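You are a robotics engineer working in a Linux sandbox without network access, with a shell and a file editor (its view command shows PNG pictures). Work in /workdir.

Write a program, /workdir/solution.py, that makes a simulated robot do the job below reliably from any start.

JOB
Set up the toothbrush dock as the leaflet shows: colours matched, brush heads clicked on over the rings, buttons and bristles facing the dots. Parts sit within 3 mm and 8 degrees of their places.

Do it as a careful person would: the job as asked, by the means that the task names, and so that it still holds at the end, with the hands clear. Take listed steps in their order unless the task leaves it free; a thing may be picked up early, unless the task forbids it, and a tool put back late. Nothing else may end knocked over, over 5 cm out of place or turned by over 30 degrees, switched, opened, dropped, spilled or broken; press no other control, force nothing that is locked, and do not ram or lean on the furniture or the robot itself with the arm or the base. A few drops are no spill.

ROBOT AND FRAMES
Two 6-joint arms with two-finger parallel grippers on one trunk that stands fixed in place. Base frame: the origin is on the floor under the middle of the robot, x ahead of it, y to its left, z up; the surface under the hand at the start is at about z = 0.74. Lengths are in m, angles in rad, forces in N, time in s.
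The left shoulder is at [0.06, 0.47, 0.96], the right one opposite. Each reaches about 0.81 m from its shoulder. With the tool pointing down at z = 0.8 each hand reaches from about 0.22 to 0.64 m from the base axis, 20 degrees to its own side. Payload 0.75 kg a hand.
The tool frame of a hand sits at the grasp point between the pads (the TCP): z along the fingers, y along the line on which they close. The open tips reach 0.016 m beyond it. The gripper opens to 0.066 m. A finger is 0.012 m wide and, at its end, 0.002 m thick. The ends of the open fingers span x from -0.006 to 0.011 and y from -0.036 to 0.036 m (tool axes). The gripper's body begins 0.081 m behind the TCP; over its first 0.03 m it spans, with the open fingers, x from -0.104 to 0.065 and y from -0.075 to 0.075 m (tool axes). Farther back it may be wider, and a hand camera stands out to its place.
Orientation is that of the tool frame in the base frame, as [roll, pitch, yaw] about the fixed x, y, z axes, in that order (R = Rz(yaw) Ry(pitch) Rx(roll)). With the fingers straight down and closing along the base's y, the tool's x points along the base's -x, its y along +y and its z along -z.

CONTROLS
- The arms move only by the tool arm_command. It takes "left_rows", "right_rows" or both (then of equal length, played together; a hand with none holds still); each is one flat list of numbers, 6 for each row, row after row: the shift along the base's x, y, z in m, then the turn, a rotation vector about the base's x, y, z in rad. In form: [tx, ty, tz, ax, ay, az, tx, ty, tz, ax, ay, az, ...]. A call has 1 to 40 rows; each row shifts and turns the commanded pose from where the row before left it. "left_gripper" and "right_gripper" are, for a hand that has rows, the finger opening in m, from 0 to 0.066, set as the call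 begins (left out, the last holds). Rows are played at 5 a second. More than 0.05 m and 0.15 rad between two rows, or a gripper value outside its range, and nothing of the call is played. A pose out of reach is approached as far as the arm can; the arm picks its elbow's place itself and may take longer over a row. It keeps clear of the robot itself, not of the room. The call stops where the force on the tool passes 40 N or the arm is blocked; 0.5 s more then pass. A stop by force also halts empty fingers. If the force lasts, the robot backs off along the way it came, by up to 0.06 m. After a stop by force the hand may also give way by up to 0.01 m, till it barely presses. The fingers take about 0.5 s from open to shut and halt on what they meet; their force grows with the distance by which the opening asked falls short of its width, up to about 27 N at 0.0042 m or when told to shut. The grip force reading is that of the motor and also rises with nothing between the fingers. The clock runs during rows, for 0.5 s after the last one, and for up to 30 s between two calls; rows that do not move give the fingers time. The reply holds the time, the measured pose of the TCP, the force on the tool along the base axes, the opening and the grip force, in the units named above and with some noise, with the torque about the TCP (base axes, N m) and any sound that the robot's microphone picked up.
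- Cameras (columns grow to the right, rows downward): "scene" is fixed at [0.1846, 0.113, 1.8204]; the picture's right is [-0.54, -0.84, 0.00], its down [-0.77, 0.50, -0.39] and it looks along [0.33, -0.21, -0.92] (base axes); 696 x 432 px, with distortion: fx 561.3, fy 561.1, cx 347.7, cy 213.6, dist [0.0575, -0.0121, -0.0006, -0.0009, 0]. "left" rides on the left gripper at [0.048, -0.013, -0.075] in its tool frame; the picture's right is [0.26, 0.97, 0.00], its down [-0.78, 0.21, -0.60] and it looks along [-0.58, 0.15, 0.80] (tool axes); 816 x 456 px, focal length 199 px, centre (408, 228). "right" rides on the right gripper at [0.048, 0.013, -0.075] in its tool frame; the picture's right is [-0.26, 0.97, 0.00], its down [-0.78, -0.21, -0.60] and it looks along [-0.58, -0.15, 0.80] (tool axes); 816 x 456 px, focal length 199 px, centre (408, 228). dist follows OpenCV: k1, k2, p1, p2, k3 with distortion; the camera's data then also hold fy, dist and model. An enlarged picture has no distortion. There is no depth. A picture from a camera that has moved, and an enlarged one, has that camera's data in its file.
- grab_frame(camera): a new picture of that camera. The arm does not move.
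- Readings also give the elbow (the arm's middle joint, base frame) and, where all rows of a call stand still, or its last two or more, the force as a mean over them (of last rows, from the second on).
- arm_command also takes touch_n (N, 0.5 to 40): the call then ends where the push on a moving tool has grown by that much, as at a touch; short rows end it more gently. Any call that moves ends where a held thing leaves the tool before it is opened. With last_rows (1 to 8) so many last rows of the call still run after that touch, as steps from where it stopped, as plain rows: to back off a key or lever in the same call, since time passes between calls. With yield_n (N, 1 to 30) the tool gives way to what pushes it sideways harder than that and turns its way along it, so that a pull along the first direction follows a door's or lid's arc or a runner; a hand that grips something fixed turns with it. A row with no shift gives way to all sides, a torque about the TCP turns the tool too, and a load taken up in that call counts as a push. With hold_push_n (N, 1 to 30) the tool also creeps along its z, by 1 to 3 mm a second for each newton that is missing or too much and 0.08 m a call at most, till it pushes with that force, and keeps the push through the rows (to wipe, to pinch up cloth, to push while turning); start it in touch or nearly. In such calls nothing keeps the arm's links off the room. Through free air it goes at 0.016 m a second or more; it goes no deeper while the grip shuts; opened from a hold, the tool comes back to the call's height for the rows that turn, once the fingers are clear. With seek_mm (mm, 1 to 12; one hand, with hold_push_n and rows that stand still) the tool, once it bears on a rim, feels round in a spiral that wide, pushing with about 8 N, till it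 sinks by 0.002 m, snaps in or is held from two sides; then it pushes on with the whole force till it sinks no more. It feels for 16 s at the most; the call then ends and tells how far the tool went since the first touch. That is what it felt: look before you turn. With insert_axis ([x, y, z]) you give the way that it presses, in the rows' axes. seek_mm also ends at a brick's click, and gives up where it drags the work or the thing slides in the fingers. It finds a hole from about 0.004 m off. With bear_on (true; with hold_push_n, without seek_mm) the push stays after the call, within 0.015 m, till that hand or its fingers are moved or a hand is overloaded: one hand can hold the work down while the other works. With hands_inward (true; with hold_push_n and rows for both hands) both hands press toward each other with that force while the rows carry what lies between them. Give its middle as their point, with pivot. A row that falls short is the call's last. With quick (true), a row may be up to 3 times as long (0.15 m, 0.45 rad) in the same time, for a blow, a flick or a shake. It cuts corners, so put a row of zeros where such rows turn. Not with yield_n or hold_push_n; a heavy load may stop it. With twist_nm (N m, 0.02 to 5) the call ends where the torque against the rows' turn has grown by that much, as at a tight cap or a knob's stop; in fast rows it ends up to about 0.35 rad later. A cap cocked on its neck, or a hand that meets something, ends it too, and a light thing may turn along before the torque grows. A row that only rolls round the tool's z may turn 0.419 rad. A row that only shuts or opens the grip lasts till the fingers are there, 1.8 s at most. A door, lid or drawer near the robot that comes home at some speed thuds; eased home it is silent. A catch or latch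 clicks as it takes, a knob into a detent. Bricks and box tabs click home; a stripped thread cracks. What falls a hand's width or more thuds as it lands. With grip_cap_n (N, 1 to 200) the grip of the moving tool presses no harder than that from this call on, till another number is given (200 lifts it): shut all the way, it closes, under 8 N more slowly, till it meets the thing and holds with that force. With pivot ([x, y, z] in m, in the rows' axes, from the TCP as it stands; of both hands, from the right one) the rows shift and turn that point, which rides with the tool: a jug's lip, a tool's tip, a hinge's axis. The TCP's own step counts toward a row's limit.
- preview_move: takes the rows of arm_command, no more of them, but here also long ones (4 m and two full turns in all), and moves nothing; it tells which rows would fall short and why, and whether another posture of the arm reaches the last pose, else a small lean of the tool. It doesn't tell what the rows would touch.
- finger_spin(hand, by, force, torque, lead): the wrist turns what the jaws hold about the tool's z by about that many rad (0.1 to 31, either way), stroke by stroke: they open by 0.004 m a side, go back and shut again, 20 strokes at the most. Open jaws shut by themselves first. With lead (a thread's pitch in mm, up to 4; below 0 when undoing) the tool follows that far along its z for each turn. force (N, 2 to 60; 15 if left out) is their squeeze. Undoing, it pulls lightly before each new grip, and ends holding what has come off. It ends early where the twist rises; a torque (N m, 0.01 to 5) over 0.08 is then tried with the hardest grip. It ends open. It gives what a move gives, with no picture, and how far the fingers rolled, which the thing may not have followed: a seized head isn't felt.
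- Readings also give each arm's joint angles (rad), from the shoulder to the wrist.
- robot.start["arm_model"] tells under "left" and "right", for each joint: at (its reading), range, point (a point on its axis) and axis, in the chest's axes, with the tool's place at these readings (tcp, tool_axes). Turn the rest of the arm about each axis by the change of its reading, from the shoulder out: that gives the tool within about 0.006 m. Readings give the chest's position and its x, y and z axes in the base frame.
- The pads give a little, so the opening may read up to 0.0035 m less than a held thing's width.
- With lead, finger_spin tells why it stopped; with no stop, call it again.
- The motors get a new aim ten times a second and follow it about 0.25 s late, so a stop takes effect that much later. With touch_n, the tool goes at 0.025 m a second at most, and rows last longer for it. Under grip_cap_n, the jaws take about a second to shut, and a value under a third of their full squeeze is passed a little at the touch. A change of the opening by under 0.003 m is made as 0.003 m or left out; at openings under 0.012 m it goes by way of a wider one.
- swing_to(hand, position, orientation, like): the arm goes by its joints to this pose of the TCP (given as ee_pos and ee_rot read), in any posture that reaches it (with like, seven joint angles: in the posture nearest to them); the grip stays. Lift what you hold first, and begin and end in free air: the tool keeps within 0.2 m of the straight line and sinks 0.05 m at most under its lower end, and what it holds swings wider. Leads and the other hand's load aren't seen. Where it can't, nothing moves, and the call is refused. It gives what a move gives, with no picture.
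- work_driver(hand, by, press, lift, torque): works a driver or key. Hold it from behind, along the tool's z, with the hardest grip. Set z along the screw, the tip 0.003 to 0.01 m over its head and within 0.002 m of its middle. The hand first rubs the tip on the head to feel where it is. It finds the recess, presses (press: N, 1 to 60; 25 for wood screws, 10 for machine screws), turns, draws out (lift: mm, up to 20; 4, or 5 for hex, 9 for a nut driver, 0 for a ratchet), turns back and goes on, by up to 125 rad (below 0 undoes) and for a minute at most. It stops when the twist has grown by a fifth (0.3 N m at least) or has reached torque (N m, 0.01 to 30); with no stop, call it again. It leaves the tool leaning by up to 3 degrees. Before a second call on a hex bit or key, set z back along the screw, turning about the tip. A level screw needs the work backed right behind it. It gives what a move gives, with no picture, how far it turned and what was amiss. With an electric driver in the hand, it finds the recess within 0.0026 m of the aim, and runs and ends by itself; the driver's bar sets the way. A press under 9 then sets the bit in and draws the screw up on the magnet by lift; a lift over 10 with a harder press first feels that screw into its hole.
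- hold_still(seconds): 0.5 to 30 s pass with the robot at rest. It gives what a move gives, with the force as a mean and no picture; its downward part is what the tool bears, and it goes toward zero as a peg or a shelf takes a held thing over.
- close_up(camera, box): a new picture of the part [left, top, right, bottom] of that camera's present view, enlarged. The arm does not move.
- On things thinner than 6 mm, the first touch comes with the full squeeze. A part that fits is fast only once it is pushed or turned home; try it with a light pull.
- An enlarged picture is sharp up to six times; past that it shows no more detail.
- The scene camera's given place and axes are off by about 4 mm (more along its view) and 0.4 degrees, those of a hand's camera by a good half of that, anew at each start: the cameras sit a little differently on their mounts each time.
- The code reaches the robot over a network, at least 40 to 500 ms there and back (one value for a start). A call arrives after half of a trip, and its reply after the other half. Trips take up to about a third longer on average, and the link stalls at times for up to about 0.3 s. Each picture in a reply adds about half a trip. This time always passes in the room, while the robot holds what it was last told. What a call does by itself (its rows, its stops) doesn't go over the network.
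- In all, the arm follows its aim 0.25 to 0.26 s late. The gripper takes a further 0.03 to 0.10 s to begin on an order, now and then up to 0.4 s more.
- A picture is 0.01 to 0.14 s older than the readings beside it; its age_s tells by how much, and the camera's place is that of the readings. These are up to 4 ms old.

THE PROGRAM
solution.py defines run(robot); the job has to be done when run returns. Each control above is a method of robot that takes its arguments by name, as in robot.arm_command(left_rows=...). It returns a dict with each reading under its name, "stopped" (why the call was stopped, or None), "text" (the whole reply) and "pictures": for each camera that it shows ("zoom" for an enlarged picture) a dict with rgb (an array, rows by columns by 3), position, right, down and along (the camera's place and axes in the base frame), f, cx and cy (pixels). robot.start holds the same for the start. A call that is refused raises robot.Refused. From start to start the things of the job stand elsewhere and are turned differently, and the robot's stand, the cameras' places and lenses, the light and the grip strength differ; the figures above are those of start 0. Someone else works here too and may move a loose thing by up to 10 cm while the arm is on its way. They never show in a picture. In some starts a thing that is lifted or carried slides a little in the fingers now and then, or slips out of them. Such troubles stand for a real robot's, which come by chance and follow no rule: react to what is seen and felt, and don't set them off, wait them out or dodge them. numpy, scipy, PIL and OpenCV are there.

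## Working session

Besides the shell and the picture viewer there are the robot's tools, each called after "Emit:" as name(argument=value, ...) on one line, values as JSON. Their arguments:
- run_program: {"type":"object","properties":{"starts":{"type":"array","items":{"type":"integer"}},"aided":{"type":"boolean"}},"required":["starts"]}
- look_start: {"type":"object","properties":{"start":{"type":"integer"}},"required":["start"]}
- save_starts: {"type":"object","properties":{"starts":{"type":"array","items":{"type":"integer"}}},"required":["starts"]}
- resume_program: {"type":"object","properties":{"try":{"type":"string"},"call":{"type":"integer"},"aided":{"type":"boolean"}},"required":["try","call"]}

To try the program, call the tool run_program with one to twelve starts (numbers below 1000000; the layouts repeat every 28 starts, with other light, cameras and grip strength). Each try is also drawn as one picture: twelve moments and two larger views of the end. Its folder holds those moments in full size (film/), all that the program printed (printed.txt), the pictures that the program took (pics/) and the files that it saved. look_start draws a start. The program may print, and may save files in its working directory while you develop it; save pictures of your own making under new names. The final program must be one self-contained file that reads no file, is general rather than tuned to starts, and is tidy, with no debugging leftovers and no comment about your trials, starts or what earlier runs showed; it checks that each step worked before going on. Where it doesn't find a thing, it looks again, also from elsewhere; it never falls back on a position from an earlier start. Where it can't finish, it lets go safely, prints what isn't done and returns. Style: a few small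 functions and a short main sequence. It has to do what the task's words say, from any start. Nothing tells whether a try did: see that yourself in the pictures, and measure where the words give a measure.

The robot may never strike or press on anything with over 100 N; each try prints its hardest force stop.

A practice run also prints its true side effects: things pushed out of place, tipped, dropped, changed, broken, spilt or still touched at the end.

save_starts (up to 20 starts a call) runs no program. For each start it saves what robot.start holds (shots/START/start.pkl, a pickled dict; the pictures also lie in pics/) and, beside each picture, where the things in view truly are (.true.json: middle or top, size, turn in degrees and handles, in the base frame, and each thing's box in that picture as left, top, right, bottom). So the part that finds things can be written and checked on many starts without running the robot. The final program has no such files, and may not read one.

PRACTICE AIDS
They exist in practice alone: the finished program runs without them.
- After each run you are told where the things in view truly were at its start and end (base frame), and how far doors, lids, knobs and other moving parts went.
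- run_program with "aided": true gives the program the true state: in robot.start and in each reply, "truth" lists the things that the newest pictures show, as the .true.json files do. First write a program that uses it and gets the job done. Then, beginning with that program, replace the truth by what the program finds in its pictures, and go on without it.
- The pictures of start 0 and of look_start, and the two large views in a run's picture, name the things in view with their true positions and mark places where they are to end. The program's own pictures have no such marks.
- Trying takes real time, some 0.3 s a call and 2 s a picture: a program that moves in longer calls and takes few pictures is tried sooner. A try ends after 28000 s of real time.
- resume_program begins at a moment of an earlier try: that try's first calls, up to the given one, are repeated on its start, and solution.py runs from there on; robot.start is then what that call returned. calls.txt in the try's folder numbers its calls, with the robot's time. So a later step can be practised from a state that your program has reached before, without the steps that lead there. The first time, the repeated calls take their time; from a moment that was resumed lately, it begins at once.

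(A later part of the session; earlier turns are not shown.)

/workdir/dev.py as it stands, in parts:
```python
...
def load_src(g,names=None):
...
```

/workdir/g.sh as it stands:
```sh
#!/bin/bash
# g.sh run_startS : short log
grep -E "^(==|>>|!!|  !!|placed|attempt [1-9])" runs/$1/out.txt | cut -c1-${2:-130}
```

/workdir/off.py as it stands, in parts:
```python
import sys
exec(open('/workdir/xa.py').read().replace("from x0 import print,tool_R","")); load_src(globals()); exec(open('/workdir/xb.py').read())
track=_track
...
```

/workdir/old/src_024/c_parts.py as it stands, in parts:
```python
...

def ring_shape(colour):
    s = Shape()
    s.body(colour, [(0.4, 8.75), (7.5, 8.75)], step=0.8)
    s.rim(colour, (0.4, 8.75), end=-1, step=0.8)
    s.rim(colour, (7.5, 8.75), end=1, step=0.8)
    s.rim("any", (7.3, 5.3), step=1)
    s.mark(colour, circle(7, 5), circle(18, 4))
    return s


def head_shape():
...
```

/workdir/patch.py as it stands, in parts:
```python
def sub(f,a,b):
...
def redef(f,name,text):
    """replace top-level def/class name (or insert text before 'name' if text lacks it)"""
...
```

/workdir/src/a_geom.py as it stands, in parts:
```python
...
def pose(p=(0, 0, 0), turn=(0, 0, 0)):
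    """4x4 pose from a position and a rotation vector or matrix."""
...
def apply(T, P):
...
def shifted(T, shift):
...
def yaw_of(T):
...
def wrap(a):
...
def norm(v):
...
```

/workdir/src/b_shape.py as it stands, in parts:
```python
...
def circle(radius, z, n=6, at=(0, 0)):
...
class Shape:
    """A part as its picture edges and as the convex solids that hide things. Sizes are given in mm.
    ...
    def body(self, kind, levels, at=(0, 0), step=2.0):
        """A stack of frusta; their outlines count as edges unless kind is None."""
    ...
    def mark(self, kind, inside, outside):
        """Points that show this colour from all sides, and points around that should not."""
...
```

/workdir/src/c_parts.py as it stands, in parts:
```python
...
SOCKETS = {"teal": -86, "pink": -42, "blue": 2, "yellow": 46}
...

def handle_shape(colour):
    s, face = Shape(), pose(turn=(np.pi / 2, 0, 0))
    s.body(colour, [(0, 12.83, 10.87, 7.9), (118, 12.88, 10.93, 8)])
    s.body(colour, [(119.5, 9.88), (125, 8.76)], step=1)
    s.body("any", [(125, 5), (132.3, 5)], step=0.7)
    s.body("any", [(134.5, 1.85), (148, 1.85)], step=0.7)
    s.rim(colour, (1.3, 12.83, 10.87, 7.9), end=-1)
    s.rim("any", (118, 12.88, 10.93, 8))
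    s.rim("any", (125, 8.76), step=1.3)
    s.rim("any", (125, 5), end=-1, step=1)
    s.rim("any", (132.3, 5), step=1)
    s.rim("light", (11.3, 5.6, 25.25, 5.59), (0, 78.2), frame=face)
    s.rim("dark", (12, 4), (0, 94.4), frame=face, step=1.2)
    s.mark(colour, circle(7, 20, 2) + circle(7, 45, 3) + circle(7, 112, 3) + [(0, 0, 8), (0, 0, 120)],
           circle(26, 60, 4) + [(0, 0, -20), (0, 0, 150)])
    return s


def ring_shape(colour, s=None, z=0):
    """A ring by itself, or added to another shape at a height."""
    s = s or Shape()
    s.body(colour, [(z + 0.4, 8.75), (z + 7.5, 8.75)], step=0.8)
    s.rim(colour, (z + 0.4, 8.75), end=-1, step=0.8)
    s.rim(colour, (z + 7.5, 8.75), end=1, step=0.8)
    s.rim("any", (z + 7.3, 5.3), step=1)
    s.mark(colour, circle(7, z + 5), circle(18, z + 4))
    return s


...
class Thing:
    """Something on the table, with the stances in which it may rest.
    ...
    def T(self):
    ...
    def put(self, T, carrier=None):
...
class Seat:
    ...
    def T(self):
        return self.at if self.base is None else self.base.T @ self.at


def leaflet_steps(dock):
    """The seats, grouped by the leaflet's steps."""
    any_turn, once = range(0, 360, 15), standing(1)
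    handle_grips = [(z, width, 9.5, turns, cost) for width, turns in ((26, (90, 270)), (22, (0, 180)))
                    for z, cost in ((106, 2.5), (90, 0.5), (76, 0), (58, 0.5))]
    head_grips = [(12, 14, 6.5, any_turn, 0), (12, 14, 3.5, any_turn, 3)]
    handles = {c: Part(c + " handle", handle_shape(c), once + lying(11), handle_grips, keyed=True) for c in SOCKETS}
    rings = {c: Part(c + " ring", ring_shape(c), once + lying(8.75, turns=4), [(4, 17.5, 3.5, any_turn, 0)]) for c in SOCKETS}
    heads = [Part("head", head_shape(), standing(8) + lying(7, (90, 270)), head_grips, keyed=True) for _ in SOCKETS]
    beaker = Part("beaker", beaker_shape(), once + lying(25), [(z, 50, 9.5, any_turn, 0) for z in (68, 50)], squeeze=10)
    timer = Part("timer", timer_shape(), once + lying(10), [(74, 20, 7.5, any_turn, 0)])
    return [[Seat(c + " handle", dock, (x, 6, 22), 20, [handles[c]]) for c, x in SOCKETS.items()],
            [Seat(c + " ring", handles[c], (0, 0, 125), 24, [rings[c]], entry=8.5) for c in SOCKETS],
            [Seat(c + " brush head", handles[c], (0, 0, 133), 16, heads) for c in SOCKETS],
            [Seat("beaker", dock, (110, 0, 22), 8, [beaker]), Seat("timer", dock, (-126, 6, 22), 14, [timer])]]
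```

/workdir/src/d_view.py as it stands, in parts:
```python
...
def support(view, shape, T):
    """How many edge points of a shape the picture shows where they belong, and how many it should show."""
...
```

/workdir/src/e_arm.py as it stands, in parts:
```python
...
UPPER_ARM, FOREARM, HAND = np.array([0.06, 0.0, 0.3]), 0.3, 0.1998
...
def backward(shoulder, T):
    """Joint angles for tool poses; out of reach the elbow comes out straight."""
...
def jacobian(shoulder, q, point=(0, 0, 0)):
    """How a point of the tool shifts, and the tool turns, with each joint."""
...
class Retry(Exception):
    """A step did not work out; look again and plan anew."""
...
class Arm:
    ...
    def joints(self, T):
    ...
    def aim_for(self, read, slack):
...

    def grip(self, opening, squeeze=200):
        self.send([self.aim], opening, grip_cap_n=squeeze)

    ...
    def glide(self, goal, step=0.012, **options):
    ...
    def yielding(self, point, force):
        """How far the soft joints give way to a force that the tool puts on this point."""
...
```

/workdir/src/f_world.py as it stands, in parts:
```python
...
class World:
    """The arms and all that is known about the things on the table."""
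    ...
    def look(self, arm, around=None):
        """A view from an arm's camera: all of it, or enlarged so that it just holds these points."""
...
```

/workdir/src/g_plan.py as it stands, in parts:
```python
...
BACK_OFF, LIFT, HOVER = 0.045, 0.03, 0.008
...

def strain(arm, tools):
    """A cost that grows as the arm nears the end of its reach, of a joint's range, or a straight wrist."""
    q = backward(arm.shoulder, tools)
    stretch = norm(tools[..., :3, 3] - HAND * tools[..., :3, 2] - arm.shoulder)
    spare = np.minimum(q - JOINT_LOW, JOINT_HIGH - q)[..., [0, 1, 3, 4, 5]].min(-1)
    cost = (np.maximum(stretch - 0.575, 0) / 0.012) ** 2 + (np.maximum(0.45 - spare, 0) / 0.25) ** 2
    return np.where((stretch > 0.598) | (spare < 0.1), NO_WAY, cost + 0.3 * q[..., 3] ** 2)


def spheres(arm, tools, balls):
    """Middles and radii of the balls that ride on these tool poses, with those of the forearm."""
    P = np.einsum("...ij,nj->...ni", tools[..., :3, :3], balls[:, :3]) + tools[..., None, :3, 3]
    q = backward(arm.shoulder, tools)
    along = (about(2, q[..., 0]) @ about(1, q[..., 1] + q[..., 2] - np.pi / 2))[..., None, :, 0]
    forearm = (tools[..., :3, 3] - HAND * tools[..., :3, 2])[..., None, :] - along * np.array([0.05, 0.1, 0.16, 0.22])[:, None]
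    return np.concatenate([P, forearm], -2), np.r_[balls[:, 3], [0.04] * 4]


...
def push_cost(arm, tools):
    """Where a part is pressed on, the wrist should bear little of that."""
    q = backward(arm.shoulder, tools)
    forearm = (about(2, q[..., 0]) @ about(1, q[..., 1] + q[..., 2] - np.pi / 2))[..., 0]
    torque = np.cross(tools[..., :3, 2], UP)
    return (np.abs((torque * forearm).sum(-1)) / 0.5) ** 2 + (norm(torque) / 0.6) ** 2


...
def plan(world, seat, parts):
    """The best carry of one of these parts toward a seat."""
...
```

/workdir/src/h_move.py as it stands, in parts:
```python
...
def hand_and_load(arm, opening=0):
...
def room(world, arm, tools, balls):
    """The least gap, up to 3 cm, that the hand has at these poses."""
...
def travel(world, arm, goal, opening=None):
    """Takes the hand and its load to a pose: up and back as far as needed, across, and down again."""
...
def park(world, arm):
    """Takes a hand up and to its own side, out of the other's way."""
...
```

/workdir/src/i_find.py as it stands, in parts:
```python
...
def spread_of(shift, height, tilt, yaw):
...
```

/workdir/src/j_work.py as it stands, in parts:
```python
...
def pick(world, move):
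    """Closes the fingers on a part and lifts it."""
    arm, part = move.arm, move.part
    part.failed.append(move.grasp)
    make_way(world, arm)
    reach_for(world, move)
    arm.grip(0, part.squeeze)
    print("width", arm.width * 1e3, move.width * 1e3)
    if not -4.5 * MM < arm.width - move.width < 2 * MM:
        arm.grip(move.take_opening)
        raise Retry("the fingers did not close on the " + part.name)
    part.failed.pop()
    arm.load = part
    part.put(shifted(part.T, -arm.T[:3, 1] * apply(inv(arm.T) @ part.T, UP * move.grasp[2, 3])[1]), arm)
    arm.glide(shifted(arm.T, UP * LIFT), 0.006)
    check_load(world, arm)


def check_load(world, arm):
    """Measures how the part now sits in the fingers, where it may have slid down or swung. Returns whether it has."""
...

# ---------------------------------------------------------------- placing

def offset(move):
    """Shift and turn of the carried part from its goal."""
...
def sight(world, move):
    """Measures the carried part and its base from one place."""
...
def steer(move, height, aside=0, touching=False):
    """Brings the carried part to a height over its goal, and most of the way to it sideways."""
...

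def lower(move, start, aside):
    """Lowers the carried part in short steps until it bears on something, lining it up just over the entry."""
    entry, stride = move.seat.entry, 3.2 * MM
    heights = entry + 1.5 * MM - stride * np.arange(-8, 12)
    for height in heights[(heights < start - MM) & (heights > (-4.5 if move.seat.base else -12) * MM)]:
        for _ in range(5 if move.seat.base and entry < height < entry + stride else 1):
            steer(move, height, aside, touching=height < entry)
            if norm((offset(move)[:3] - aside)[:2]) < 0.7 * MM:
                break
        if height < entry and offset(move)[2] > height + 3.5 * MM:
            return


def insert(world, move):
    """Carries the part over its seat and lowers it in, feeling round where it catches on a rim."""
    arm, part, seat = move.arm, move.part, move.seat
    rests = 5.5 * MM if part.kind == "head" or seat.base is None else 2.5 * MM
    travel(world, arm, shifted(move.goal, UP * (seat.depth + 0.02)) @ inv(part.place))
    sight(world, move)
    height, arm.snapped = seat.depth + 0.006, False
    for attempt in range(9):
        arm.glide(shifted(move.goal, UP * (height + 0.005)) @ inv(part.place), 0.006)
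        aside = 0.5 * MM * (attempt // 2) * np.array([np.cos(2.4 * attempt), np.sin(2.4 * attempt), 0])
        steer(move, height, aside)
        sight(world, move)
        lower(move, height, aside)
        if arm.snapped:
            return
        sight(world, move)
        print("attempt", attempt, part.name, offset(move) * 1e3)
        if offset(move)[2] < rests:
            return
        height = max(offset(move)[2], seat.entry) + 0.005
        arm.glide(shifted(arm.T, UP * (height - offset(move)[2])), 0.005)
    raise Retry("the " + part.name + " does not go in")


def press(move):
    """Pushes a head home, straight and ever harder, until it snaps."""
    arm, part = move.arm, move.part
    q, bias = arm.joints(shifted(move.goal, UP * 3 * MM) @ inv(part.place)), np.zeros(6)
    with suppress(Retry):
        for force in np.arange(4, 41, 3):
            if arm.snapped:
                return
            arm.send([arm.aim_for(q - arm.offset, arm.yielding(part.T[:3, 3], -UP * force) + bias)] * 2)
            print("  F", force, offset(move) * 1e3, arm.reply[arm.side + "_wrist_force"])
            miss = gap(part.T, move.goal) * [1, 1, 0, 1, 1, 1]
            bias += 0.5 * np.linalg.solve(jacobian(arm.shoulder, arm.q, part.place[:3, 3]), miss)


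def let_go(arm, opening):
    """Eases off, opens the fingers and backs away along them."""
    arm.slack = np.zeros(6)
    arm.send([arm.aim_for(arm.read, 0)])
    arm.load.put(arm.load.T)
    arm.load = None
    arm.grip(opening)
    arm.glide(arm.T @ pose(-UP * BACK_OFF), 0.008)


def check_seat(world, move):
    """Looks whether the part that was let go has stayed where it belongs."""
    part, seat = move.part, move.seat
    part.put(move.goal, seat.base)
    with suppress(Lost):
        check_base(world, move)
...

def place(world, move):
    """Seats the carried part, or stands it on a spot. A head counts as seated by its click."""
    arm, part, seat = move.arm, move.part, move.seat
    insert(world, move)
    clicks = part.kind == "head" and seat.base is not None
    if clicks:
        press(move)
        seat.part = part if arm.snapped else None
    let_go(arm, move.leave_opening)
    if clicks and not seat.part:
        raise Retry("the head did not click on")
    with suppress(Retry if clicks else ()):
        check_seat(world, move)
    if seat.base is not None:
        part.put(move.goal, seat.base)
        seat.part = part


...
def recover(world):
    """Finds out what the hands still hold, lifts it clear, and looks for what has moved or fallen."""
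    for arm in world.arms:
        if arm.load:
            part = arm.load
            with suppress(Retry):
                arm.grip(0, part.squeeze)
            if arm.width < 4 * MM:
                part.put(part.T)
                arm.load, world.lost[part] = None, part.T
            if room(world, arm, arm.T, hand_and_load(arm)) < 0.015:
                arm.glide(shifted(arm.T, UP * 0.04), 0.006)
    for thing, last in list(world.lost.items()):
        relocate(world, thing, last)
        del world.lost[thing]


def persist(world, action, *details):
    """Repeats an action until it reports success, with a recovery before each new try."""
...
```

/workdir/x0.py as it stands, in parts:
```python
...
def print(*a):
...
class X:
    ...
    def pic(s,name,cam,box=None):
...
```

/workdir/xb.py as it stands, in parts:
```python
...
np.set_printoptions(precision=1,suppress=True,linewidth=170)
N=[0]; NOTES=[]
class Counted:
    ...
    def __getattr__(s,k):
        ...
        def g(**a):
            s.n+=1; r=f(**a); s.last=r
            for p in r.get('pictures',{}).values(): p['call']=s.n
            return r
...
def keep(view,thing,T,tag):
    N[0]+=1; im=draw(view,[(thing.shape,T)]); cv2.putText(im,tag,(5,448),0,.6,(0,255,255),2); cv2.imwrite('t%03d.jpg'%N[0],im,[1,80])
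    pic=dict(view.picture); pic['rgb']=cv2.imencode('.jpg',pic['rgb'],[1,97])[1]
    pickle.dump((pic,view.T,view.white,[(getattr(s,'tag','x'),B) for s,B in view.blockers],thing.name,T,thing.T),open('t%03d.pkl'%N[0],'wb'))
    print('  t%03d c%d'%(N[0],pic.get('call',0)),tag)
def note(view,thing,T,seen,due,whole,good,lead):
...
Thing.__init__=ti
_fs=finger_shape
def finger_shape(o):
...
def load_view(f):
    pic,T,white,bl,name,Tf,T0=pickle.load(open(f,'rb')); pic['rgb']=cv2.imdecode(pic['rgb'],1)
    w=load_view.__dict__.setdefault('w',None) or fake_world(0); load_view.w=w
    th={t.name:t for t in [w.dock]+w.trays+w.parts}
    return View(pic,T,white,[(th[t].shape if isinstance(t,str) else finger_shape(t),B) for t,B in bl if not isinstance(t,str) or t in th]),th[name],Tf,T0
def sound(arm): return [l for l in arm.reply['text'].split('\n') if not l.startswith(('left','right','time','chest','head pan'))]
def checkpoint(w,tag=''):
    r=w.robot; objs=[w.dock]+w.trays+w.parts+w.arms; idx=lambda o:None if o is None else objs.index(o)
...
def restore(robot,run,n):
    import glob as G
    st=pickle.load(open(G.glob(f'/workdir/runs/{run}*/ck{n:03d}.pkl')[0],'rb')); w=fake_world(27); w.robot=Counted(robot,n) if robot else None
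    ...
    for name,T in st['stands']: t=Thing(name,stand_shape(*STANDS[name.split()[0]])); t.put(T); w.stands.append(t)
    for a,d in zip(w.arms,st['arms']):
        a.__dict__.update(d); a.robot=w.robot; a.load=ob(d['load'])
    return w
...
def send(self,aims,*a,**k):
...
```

View /workdir/v/a.png

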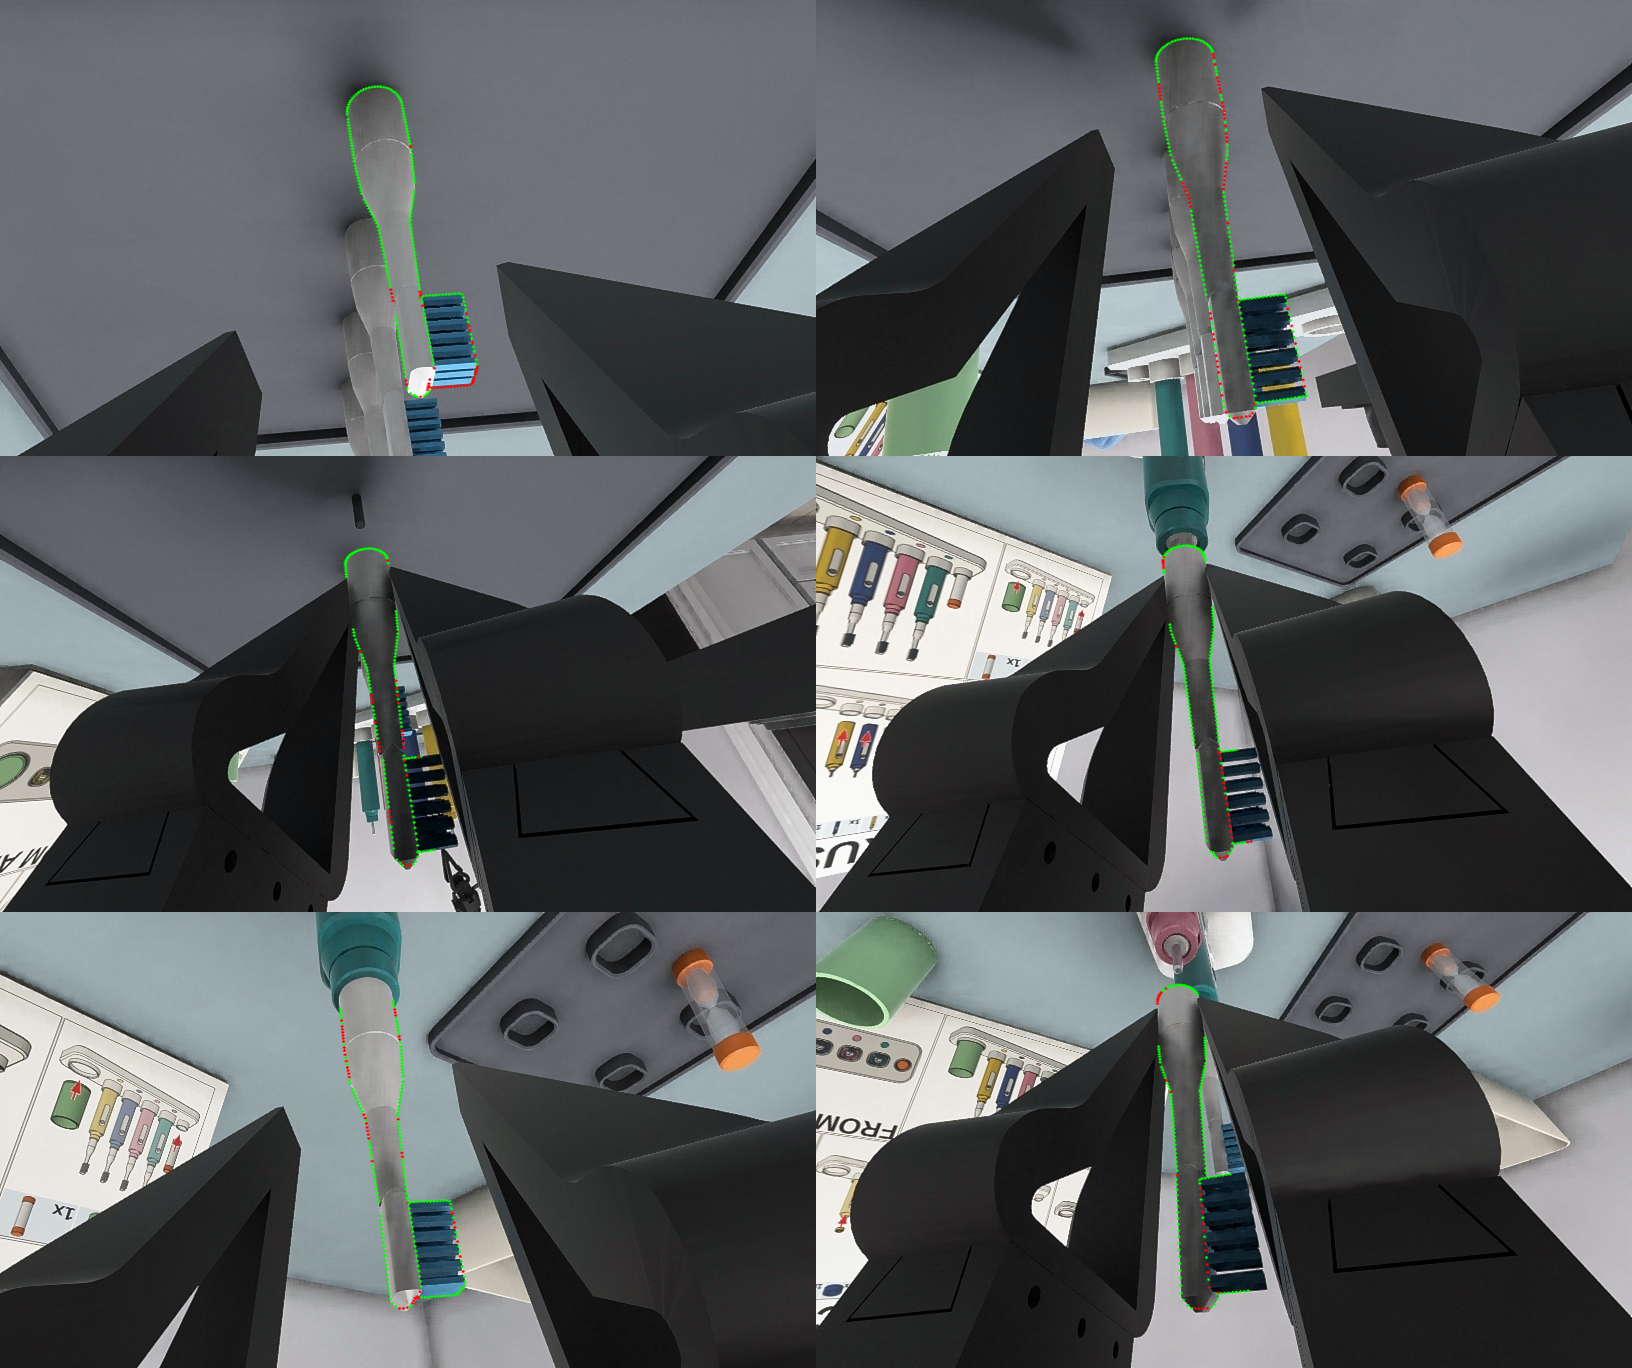

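```bash
cd /workdir && cp -r src old/src_026 && cat > p1.py <<'E'
from patch import *
redef('c_parts.py','handle_shape','''
def handle_shape(colour, ringed=False):
    s, face = Shape(), pose(turn=(np.pi / 2, 0, 0))
    s.body(colour, [(0, 12.83, 10.87, 7.9), (118, 12.88, 10.93, 8)])
    s.body(colour, [(119.5, 9.88), (125, 8.76)], step=1)
    s.body("any", [(134.5, 1.85), (148, 1.85)], step=0.7)
    s.rim(colour, (1.3, 12.83, 10.87, 7.9), end=-1)
    s.rim("any", (118, 12.88, 10.93, 8))
    s.rim("light", (11.3, 5.6, 25.25, 5.59), (0, 78.2), frame=face)
    s.rim("dark", (12, 4), (0, 94.4), frame=face, step=1.2)
    if ringed:
        s.body(colour, [(125.4, 8.75), (132.5, 8.75)], step=0.8)
        s.rim("any", (132.5, 8.75), step=0.9)
        s.rim("any", (132.3, 5.3), step=0.9)
    else:
        s.body("any", [(125, 5), (132.3, 5)], step=0.7)
        s.rim("any", (125, 8.76), step=1.3)
        s.rim("any", (125, 5), end=-1, step=1)
        s.rim("any", (132.3, 5), step=1)
    s.mark(colour, circle(7, 20, 2) + circle(7, 45, 3) + circle(7, 112, 3) + [(0, 0, 8), (0, 0, 120)],
           circle(26, 60, 4) + [(0, 0, -20), (0, 0, 150)])
    return s
''')
redef('c_parts.py','ring_shape','''
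def ring_shape(colour):
    s = Shape()
    s.body(colour, [(0.4, 8.75), (7.5, 8.75)], step=0.8)
    s.rim(colour, (0.4, 8.75), end=-1, step=0.8)
    s.rim(colour, (7.5, 8.75), end=1, step=0.8)
    s.rim("any", (7.3, 5.3), step=1)
    s.mark(colour, circle(7, 5), circle(18, 4))
    return s
''')
sub('c_parts.py','''    head_grips = [(12, 14, 6.5, any_turn, 0), (12, 14, 3.5, any_turn, 3)]
''','''    bristles_aside = 4 * np.cos(np.radians(any_turn)) ** 8
    head_grips = [(12, 14, depth, any_turn, cost + bristles_aside) for depth, cost in ((6.5, 0), (3.5, 3))]
''')
sub('g_plan.py','''def strain(arm, tools):
    """A cost that grows as the arm nears the end of its reach, of a joint's range, or a straight wrist."""
    q = backward(arm.shoulder, tools)
    stretch = norm(tools[..., :3, 3] - HAND * tools[..., :3, 2] - arm.shoulder)
''','''def wrists(tools):
    return tools[..., :3, 3] - HAND * tools[..., :3, 2]


def strain(arm, tools):
    """A cost that grows as the arm nears the end of its reach, of a joint's range, or a straight wrist."""
    q, stretch = backward(arm.shoulder, tools), norm(wrists(tools) - arm.shoulder)
''')
sub('g_plan.py','''    forearm = (tools[..., :3, 3] - HAND * tools[..., :3, 2])[..., None, :] - along''','''    forearm = wrists(tools)[..., None, :] - along''')
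sub('g_plan.py','''    """Where a part is pressed on, the wrist should bear little of that."""''','''    """Where a part is pressed on, the wrist should bear little of that and the elbow should be well bent."""''')
sub('g_plan.py','''    return (np.abs((torque * forearm).sum(-1)) / 0.5) ** 2 + (norm(torque) / 0.6) ** 2
''','''    stretched = np.maximum(norm(wrists(tools) - arm.shoulder) - 0.55, 0)
    return ((torque * forearm).sum(-1) / 0.5) ** 2 + (norm(torque) / 0.6) ** 2 + (stretched / 0.025) ** 2
''')

sub('j_work.py','''    arm.glide(shifted(arm.T, UP * LIFT), 0.006)
    check_load(world, arm)
''','''    if not on_shaft(world, part):
        arm.glide(shifted(arm.T, UP * LIFT), 0.006)
    check_load(world, arm)
''')
sub('j_work.py','''# ---------------------------------------------------------------- placing
''','''def check_turn(world, arm):
    """Measures in a close-up of its bristles how far a head has rolled in the fingers."""
    part = arm.load
    points = part.shape.points(3 * MM)
    view = world.look(arm, apply(part.T, points[points[:, 2] > 0.054]))
    view.blockers = []
    turned = [part.T @ pose(turn=UP * turn * DEG) for turn in range(-16, 17, 2)]
    found = [support(view, part.shape, fit(view, part.shape, T, spread_of(1, 1, 0.004, 1e-4), COARSE[1:]))[0] for T in turned]
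    part.put(turned[gaussian_filter1d(np.array(found, float), 1).argmax()], arm)
    print("turn", found)
    note(view, part, part.T, 0, 0, 0, 0, 0)


# ---------------------------------------------------------------- placing

def on_shaft(world, part):
    """Whether this is a head that sits on a shaft, so that lifting it would take the handle along."""
    steps = [gap(seat.T, part.T) for seat in world.seats if part.kind == "head" and part in seat.parts]
    return any(norm(step[:2]) < 6 * MM and step[2] < 13 * MM for step in steps)

''')
redef('j_work.py','lower','''
def lower(move, start, aside):
    """Lowers the carried part in short steps until it bears on something, lining it up just over the entry."""
    entry, stride = move.seat.entry, 3.2 * MM
    heights = entry + 1.5 * MM - stride * np.arange(-8, 12)
    for height in heights[(heights < start - MM) & (heights > (-4.5 if move.seat.base else -12) * MM)]:
        for _ in range(5 if move.seat.base and entry < height < entry + stride else 1):
            if offset(move)[2] < min(height, entry - 1.5 * MM):
                break
            steer(move, height, aside, touching=height < entry)
            if norm((offset(move)[:3] - aside)[:2]) < 0.7 * MM:
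                break
        if height < entry and offset(move)[2] > height + 3.5 * MM:
            return
''')
redef('j_work.py','insert','''
def insert(world, move):
    """Carries the part over its seat and lowers it in, feeling round where it catches on a rim."""
    arm, part, seat = move.arm, move.part, move.seat
    travel(world, arm, shifted(move.goal, UP * (seat.depth + 0.02)) @ inv(part.place))
    sight(world, move)
    if part.kind == "head":
        check_turn(world, arm)
    height = seat.depth + 0.006
    for attempt in range(9):
        arm.glide(shifted(move.goal, UP * (height + 0.005)) @ inv(part.place), 0.006)
        aside = 0.5 * MM * (attempt // 2) * np.array([np.cos(2.4 * attempt), np.sin(2.4 * attempt), 0])
        steer(move, height, aside)
        sight(world, move)
        lower(move, height, aside)
        sight(world, move)
        print("attempt", attempt, part.name, offset(move) * 1e3)
        if offset(move)[2] < (2.5 if seat.base else 5.5) * MM or on_shaft(world, part):
            return
        height = max(offset(move)[2], seat.entry) + 0.005
        arm.glide(shifted(arm.T, UP * (height - offset(move)[2])), 0.005)
    raise Retry("the " + part.name + " does not go in")
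''')
redef('j_work.py','press','''
def press(move):
    """Pushes a head home, straight and ever harder, until it snaps."""
    arm, part = move.arm, move.part
    q, bias = arm.joints(shifted(move.goal, UP * 3 * MM) @ inv(part.place)), np.zeros(6)
    with suppress(Retry):
        for force in np.arange(10, 47, 3):
            if arm.snapped:
                return
            arm.send([arm.aim_for(q - arm.offset, arm.yielding(part.T[:3, 3], -UP * force) + bias)] * 2)
            print("  F", force, offset(move) * 1e3, arm.reply[arm.side + "_wrist_force"])
            miss = gap(part.T, move.goal) * [1, 1, 0, 1, 1, 1]
            bias += 0.5 * np.linalg.solve(jacobian(arm.shoulder, arm.q, part.place[:3, 3]), miss)


def click_on(world, move):
    """Sets a head on its shaft and presses it until it snaps. Returns whether it has."""
    arm = move.arm
    arm.snapped = False
    if not on_shaft(world, move.part):
        insert(world, move)
    for _ in range(2):
        press(move)
        if arm.snapped:
            break
        arm.relax()
        sight(world, move)
    return arm.snapped
''')
redef('j_work.py','let_go','''
def let_go(arm, opening):
    """Eases off, opens the fingers and backs away along them."""
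    arm.relax()
    arm.load.put(arm.load.T)
    arm.load = None
    arm.grip(opening)
    arm.glide(arm.T @ pose(-UP * BACK_OFF), 0.008)
''')
sub('e_arm.py','''    def grip(self, opening''','''    def relax(self):
        """Takes back whatever push the arm is making."""
        self.slack = np.zeros(6)
        self.send([self.aim_for(self.read, 0)])

    def grip(self, opening''')
redef('j_work.py','place','''
def place(world, move):
    """Seats the carried part, or stands it on a spot. A head counts as seated by its click."""
    arm, part, seat = move.arm, move.part, move.seat
    clicks = part.kind == "head" and seat.base is not None
    if not clicks:
        insert(world, move)
    elif click_on(world, move):
        seat.part = part
    let_go(arm, move.leave_opening)
    with suppress(Retry if seat.part else ()):
        check_seat(world, move)
    if clicks and not seat.part:
        raise Retry("the head did not click on")
    if seat.base is not None:
        seat.fill(part, move.goal)
''')
sub('c_parts.py','''        return self.at if self.base is None else self.base.T @ self.at
''','''        return self.at if self.base is None else self.base.T @ self.at

    def fill(self, part, T):
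        """From now on the part moves with the base; a ring becomes part of its handle's shape."""
        self.part = part
        part.put(T, self.base)
        if part.kind == "ring":
            self.base.shape = handle_shape(part.name.split()[0], ringed=True)
            part.put(None)
''')
sub('j_work.py','''            if room(world, arm, arm.T, hand_and_load(arm)) < 0.015:
''','''            if room(world, arm, arm.T, hand_and_load(arm)) < 0.015 and not (arm.load and on_shaft(world, part)):
''')
E
python3 p1.py && python3 - <<'E'
s=open('/workdir/xb.py').read()
s=s.replace("""            s.n+=1; r=f(**a); s.last=r
""","""            s.n+=1; r=f(**a); s.last=r; TRUTH[:]=r.get('truth') or TRUTH
""")
s=s.replace("N=[0]; NOTES=[]","N=[0]; NOTES=[]; TRUTH=[]")
s=s.replace("""    print('  t%03d c%d'%(N[0],pic.get('call',0)),tag)""","""    mid=apply(T,thing.shape.middle); tr=min([t for t in TRUTH if thing.kind in t['name']],key=lambda t:norm(t['centre']-mid),default=None)
    print('  t%03d c%d'%(N[0],pic.get('call',0)),tag,'' if tr is None else 'TRUE %s dyaw %.1f tilt %s'%((tr['centre']-mid)*1e3,wrap(tr['yaw']*DEG-yaw_of(T))/DEG,tr.get('tilt')))""")
s=s.replace("""    for a,d in zip(w.arms,st['arms']):""","""    for x in w.steps[1]:
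        if x.part: x.fill(x.part,x.T)
    for a,d in zip(w.arms,st['arms']):""")
s=s.replace("""_fs=finger_shape""","""_hs=handle_shape
def handle_shape(c,ringed=False):
    s=_hs(c,ringed); s.tag=c+' handle'+'+'*ringed; return s
_fs=finger_shape""")
s=s.replace("""    th={t.name:t for t in [w.dock]+w.trays+w.parts}
""","""    th={t.name:t for t in [w.dock]+w.trays+w.parts}
    for c in SOCKETS: th[c+' handle+']=Thing(c+' handle+',_hs(c,True))
    if name+'+' in [t for t,B in bl]: name+='+'
""")
open('/workdir/xb.py','w').write(s)
E
cat > solution.py <<'E'
exec(open('/workdir/xa.py').read()); load_src(globals()); exec(open('/workdir/xb.py').read())
RESUME=('026_start27',412)
def job(robot):
    t=time.time()
    if RESUME: w=restore(robot,*RESUME)
    else:
        w=World(Counted(robot))
        persist(w,calibrate); checkpoint(w,'calib %.0f'%(time.time()-t))
        persist(w,survey); checkpoint(w,'survey %.0f'%(time.time()-t))
    for step in w.steps:
        for seat in sorted(step,key=lambda s:-norm(s.T[:3,3]-w.arms[1].shoulder)):
            if seat.part is None: persist(w,carry,seat); checkpoint(w,seat.name+' %.0f'%(time.time()-t))
    for a in w.arms: park(w,a)
    print('== DONE')
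def run(robot):
    import traceback
    try: job(robot)
    except Failure as f: print('!! FAILURE',f)
    except Exception: print('!! CRASH',traceback.format_exc())
E
cat t_plan.py; python3 - <<'E'
exec(open('/workdir/off.py').read())
from builtins import print
w=restore(None,'026_start27',412)
for s in w.steps[2]+w.steps[3]:
    m=plan(w,s,s.parts); print(s.name,m.arm.side,m.cost,m.seat.name,np.arccos(-m.grasp[2,2])/DEG,np.arctan2(m.grasp[1,2],m.grasp[0,2])/DEG, on_shaft(w,m.part))
E
head -5 runs/026_start27/calls.txt; sed -n 410,416p runs/026_start27/calls.txt | cut -c1-150
```

```text
exec(open('/workdir/xa.py').read()); load_src(globals()); exec(open('/workdir/xb.py').read())
from builtins import print
for s in map(int,sys.argv[1:]):
    w=fake_world(s); t=time.time(); out=[]
    for step in w.steps:
        for seat in sorted(step,key=lambda s:-norm(s.T[:3,3]-w.arms[1].shoulder)):
            o=''
            for k in range(3):
                m=plan(w,seat,[p for p in seat.parts if p.carrier is None]); o+='%s%.0f'%(m.arm.side[0],m.cost)
                if m.seat is seat or m.cost>=NO_WAY: m.part.put(seat.T,seat.base); seat.part=m.part; break
                m.part.put(m.goal)
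            out.append(o)
        out.append('|')
    print(s,' '.join(out),'%.0fs'%(time.time()-t),flush=True)
teal brush head right 4.873714116150447 teal brush head 29.99999999999999 -150.0 False
pink brush head right 3.530099841657674 pink brush head 29.99999999999999 -135.0 False
blue brush head right 2.5767295516125612 blue brush head 14.999999999999995 -135.0 False
yellow brush head right 2.5588592188555617 yellow brush head 14.999999999999995 -135.0 False
beaker right 0.45101207317317205 beaker 29.99999999999999 29.999999999999996 False
timer left 0.551516713847602 timer 30.000000000000004 105.0 False
1 0.3 s close_up
2 0.8 s close_up
3 6.6 s arm_command
4 9.8 s arm_command
5 10.1 s grab_frame
410 620.4 s arm_command
411 620.7 s close_up
412 621.2 s close_up
413 631.6 s arm_command
414 631.9 s close_up
415 634.8 s arm_command
416 635.0 s close_up
```

Emit:
resume_program(try="026_start27", call=412, aided=true)

```text
start 27: the program ran to its end; ended at 1035 s after 311 calls; force stops 0; side effects: none; picture: runs/027_start27/film.png
truly, at the start (base frame, m): toothbrush dock middle [0.424, -0.041, 0.761], turned -137.0 degrees; teal toothbrush handle middle [0.429, 0.311, 0.82], turned -78.0 degrees; teal marker ring middle [0.556, -0.453, 0.749], turned -153.0 degrees; pink toothbrush handle middle [0.52, 0.217, 0.82], turned -78.0 degrees; pink marker ring middle [0.416, -0.5, 0.744], turned 35.0 degrees; blue toothbrush handle middle [0.451, 0.203, 0.82], turned -78.0 degrees; blue marker ring middle [0.48, -0.237, 0.744], turned 98.0 degrees; yellow toothbrush handle middle [0.498, 0.325, 0.82], turned -78.0 degrees; yellow marker ring middle [0.434, -0.336, 0.749], turned 130.0 degrees; rinse beaker middle [0.634, -0.192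, 0.781], turned 41.0 degrees; sand timer middle [0.427, 0.254, 0.785], turned 30.0 degrees; brush head middle [0.468, -0.299, 0.785], turned -90.0 degrees; brush head middle [0.468, -0.343, 0.785], turned -90.0 degrees; brush head middle [0.468, -0.387, 0.785], turned -90.0 degrees; brush head middle [0.468, -0.431, 0.785], turned -90.0 degrees; brush head tray middle [0.465, -0.365, 0.749], turned -90.0 degrees
truly, at the end (base frame, m): toothbrush dock middle [0.424, -0.041, 0.761], turned -137.0 degrees; teal toothbrush handle middle [0.491, 0.013, 0.837], turned -136.0 degrees; teal marker ring middle [0.491, 0.012, 0.891], turned -20.0 degrees; pink toothbrush handle middle [0.459, -0.017, 0.837], turned -138.0 degrees; pink marker ring middle [0.459, -0.018, 0.891], turned -47.0 degrees; blue toothbrush handle middle [0.427, -0.047, 0.837], turned -138.0 degrees; blue marker ring middle [0.426, -0.047, 0.891], turned -148.0 degrees; yellow toothbrush handle middle [0.394, -0.077, 0.837], turned -138.0 degrees; yellow marker ring middle [0.394, -0.077, 0.891], turned -154.0 degrees; rinse beaker middle [0.343, -0.115, 0.803], turned -24.0 degrees; sand timer middle [0.52, 0.04, 0.802], turned -152.0 degrees; brush head middle [0.393, -0.075, 0.935], turned -139.0 degrees; brush head middle [0.425, -0.045, 0.935], turned -137.0 degrees; brush head middle [0.457, -0.016, 0.935], turned -134.0 degrees; brush head middle [0.49, 0.014, 0.935], turned -135.0 degrees; brush head tray middle [0.469, -0.361, 0.749], turned -90.0 degrees
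```

```bash
cd /workdir; ./g.sh 027_start27; grep -E "^turn|TRUE" runs/027_start27/out.txt | grep -E -A1 "^turn" | cut -c1-420 | sed 's/np.int64//g'; grep -E "^attempt|^  F|snap" runs/027_start27/out.txt | cut -c1-100 | head -70
```

```text
>> teal brush head right 4.9 teal brush head [ 1.3  0.7 21.5] lean 30
  !! c452 right ['heard: snap'] None
placed head teal brush head 0.82 [ 1.4  2.9 -0.5  1.9  3.7  7.3]
== checkpoint 457 teal brush head 90
>> pink brush head right 3.5 pink brush head [ 1.   1.  21.5] lean 30
attempt 1 head [ 1.5  0.6 14.8 10.8 -7.5 -4. ]
attempt 2 head [  0.7   2.2   9.8 -14.9 -11.4  -8. ]
  !! c521 right ['heard: snap'] None
placed head pink brush head 0.84 [  0.3   2.   -1.7 -13.9  -1.8  53.8]
== checkpoint 526 pink brush head 221
>> blue brush head right 2.4 blue brush head [-0.5 -0.9 21.6] lean 15
attempt 1 head [  3.2   2.3  15.4  10.4 -15.6  -9.5]
attempt 2 head [  2.4   0.1  15.2 -10.6   5.1 -20.5]
attempt 3 head [  0.3   1.   10.8  -1.4 -17.3 -25.3]
  !! c600 right ['heard: snap'] None
placed head blue brush head 0.65 [ -0.2   1.1  -1.8 -23.5 -12.3  41.5]
== checkpoint 605 blue brush head 383
>> yellow brush head right 2.4 yellow brush head [-0.5 -0.9 21.6] lean 15
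  !! c646 right ['heard: snap'] None
placed head yellow brush head 0.68 [ -0.4   1.6  -2.8 -42.  -13.1  -1. ]
== checkpoint 651 yellow brush head 469
>> timer left 1.4 timer [-0.  -2.5 82.4] lean 40
placed timer timer 0.92 [ -0.2  -1.5  -0.5 -22.4  -2.9   0.8]
== checkpoint 690 timer 540
>> beaker right 0.4 beaker [ 0.   0.  74.9] lean 30
placed beaker beaker 0.89 [ 0.1  0.4 -0.6  5.3  6.5  0.4]
== checkpoint 722 beaker 605
== DONE
turn [(31), (32), (36), (36), (37), (34), (39), (44), (53), (79), (57), (47), (54), (52), (53), (44), (43)]
  t008 c429 head no 0/0/0 col 0.57 z4.0 at [488.9  11.6 931.2] yaw -134 tilt 1 lead 0 TRUE [ 0.9 -0.1  0.8] dyaw 0.4 tilt 1
--
turn [(28), (38), (37), (36), (42), (42), (43), (67), (68), (76), (55), (46), (47), (38), (25), (37), (34)]
  t022 c474 head no 0/0/0 col 0.39 z4.2 at [452.2 -18.3 930.6] yaw -138 tilt 1 lead 0 TRUE [ 1.1 -0.8  1.4] dyaw 2.6 tilt 1
--
turn [(39), (42), (43), (52), (64), (68), (47), (53), (47), (41), (41), (31), (33), (35), (12), (26), (28)]
  t044 c542 head no 0/0/0 col -0.01 z3.3 at [423.3 -49.  932. ] yaw -144 tilt 0 lead 0 TRUE [ 1.4  2.8 -0. ] dyaw -2.2 tilt 3
--
turn [(32), (40), (47), (55), (64), (67), (59), (39), (47), (43), (40), (30), (33), (35), (28), (27), (22)]
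  t070 c625 head no 0/0/0 col -0.01 z3.3 at [390.8 -78.8 932.7] yaw -144 tilt 1 lead 0 TRUE [1.9 3.  0.3] dyaw -1.8 tilt 3
attempt 0 head [  1.1   1.7   5.   32.9 -17.9 -14.6]
  F 10 [-1.6 -1.3  5.3 -0.8 -4.4  1.1] [-5.9, -5.3, 4.1]
  F 13 [-0.8  0.4  5.2 -2.3 -0.1  0.8] [-5.0, -4.1, 7.1]
  F 16 [ 0.1  1.   4.   1.7 -3.7 -2. ] [5.0, 5.6, 15.7]
  F 19 [-1.3  0.1  3.8 -4.8  1.9  3.3] [-3.7, -3.9, 11.6]
  F 22 [-1.4 -0.1  2.2 -4.7  1.9  3.4] [-4.0, -3.5, 14.3]
  !! c452 right ['heard: snap'] None
  F 25 [-1.8 -0.5  0.1 -8.4  3.4  3.4] [-5.1, -3.5, 14.9]
attempt 0 head [ 1.6  0.1 14.8  0.9  8.5 -6.6]
attempt 1 head [ 1.5  0.6 14.8 10.8 -7.5 -4. ]
attempt 2 head [  0.7   2.2   9.8 -14.9 -11.4  -8. ]
  F 10 [-1.2  2.3  9.2 -1.4 -8.1  5.9] [1.0, 0.9, 7.7]
  F 13 [-1.3  0.7  4.9 -1.1 -2.2  3. ] [-4.3, -2.1, 7.2]
  F 16 [-1.1  0.5  4.5 -1.  -1.3  5.6] [-0.5, 1.0, 9.9]
  F 19 [-1.2  0.2  3.9 -3.1 -2.1  5.1] [-0.2, 1.0, 12.6]
  F 22 [-0.7 -0.1  3.4 -1.9  3.6  0.9] [0.3, 1.2, 15.1]
  F 25 [-0.3 -0.1  2.9 -2.9  2.8 -1.7] [1.4, 2.7, 18.0]
  !! c521 right ['heard: snap'] None
  F 28 [-0.4 -0.8 -1.3 -5.8  3.1  3.5] [0.8, 3.2, 19.3]
attempt 0 head [  0.9   0.4  13.3 -35.9  -6.8  -8.1]
attempt 1 head [  3.2   2.3  15.4  10.4 -15.6  -9.5]
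attempt 2 head [  2.4   0.1  15.2 -10.6   5.1 -20.5]
attempt 3 head [  0.3   1.   10.8  -1.4 -17.3 -25.3]
  F 10 [-2.9  0.6  9.2  1.6 -5.7  2.6] [-5.4, -5.0, 5.1]
  F 13 [-2.  -0.2  5.2 -0.8  0.7  4.7] [-6.1, -4.8, 6.2]
  F 16 [-1.5  0.1  4.9 -0.8  0.7  4.6] [-5.4, -4.9, 9.7]
  F 19 [-1.1  0.3  4.5 -3.3  1.7  2.1] [-5.6, -3.9, 11.5]
  F 22 [-0.8  0.4  4.  -3.3  1.7  2.1] [-3.1, -1.1, 14.9]
  F 25 [-0.5  0.2  3.6 -3.3  1.7  2.1] [-0.6, -0.4, 17.2]
  F 28 [-0.5 -0.2  1.  -4.   3.5 -1.1] [-6.7, -4.2, 16.9]
  !! c600 right ['heard: snap'] None
  F 31 [-0.3  0.2 -0.5 -3.3  1.7  0.4] [0.3, 1.8, 18.4]
attempt 0 head [  0.2   1.3   9.8 -31.9 -25.    7.1]
  F 10 [-0.2  0.8  6.7  0.1 -6.   1.5] [0.7, 1.0, 7.6]
  F 13 [-0.4  0.6  5.5  3.1 -5.1  0.6] [-1.7, -1.1, 8.1]
  F 16 [-0.2  0.5  5.4  6.3 -2.   1.2] [-2.1, 0.0, 11.1]
  F 19 [-0.1  0.4  5.   3.8 -0.7  0.7] [-2.1, -0.5, 12.3]
  F 22 [-0.8 -1.1  3.9 -4.9  3.6  0.5] [-5.2, -3.9, 13.3]
  F 25 [-0.8 -1.5  3.  -9.3  4.2 -1. ] [-4.0, -2.6, 16.1]
  F 28 [-0.3 -0.3  3.  -4.3  1.7 -2. ] [0.3, 1.4, 20.5]
  F 31 [-0.6 -0.4  1.  -4.8  3.5 -3.4] [0.2, 2.3, 19.2]
  !! c646 right ['heard: snap'] None
  F 34 [-0.5 -0.3 -0.5 -4.8  3.6  0.7] [-4.0, -1.9, 20.4]
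attempt 0 timer [-0.2 -1.   1.   2.6  2.8  7.2]
attempt 0 beaker [ 0.3  0.8 -0.2 12.   2.8 -0.1]
```

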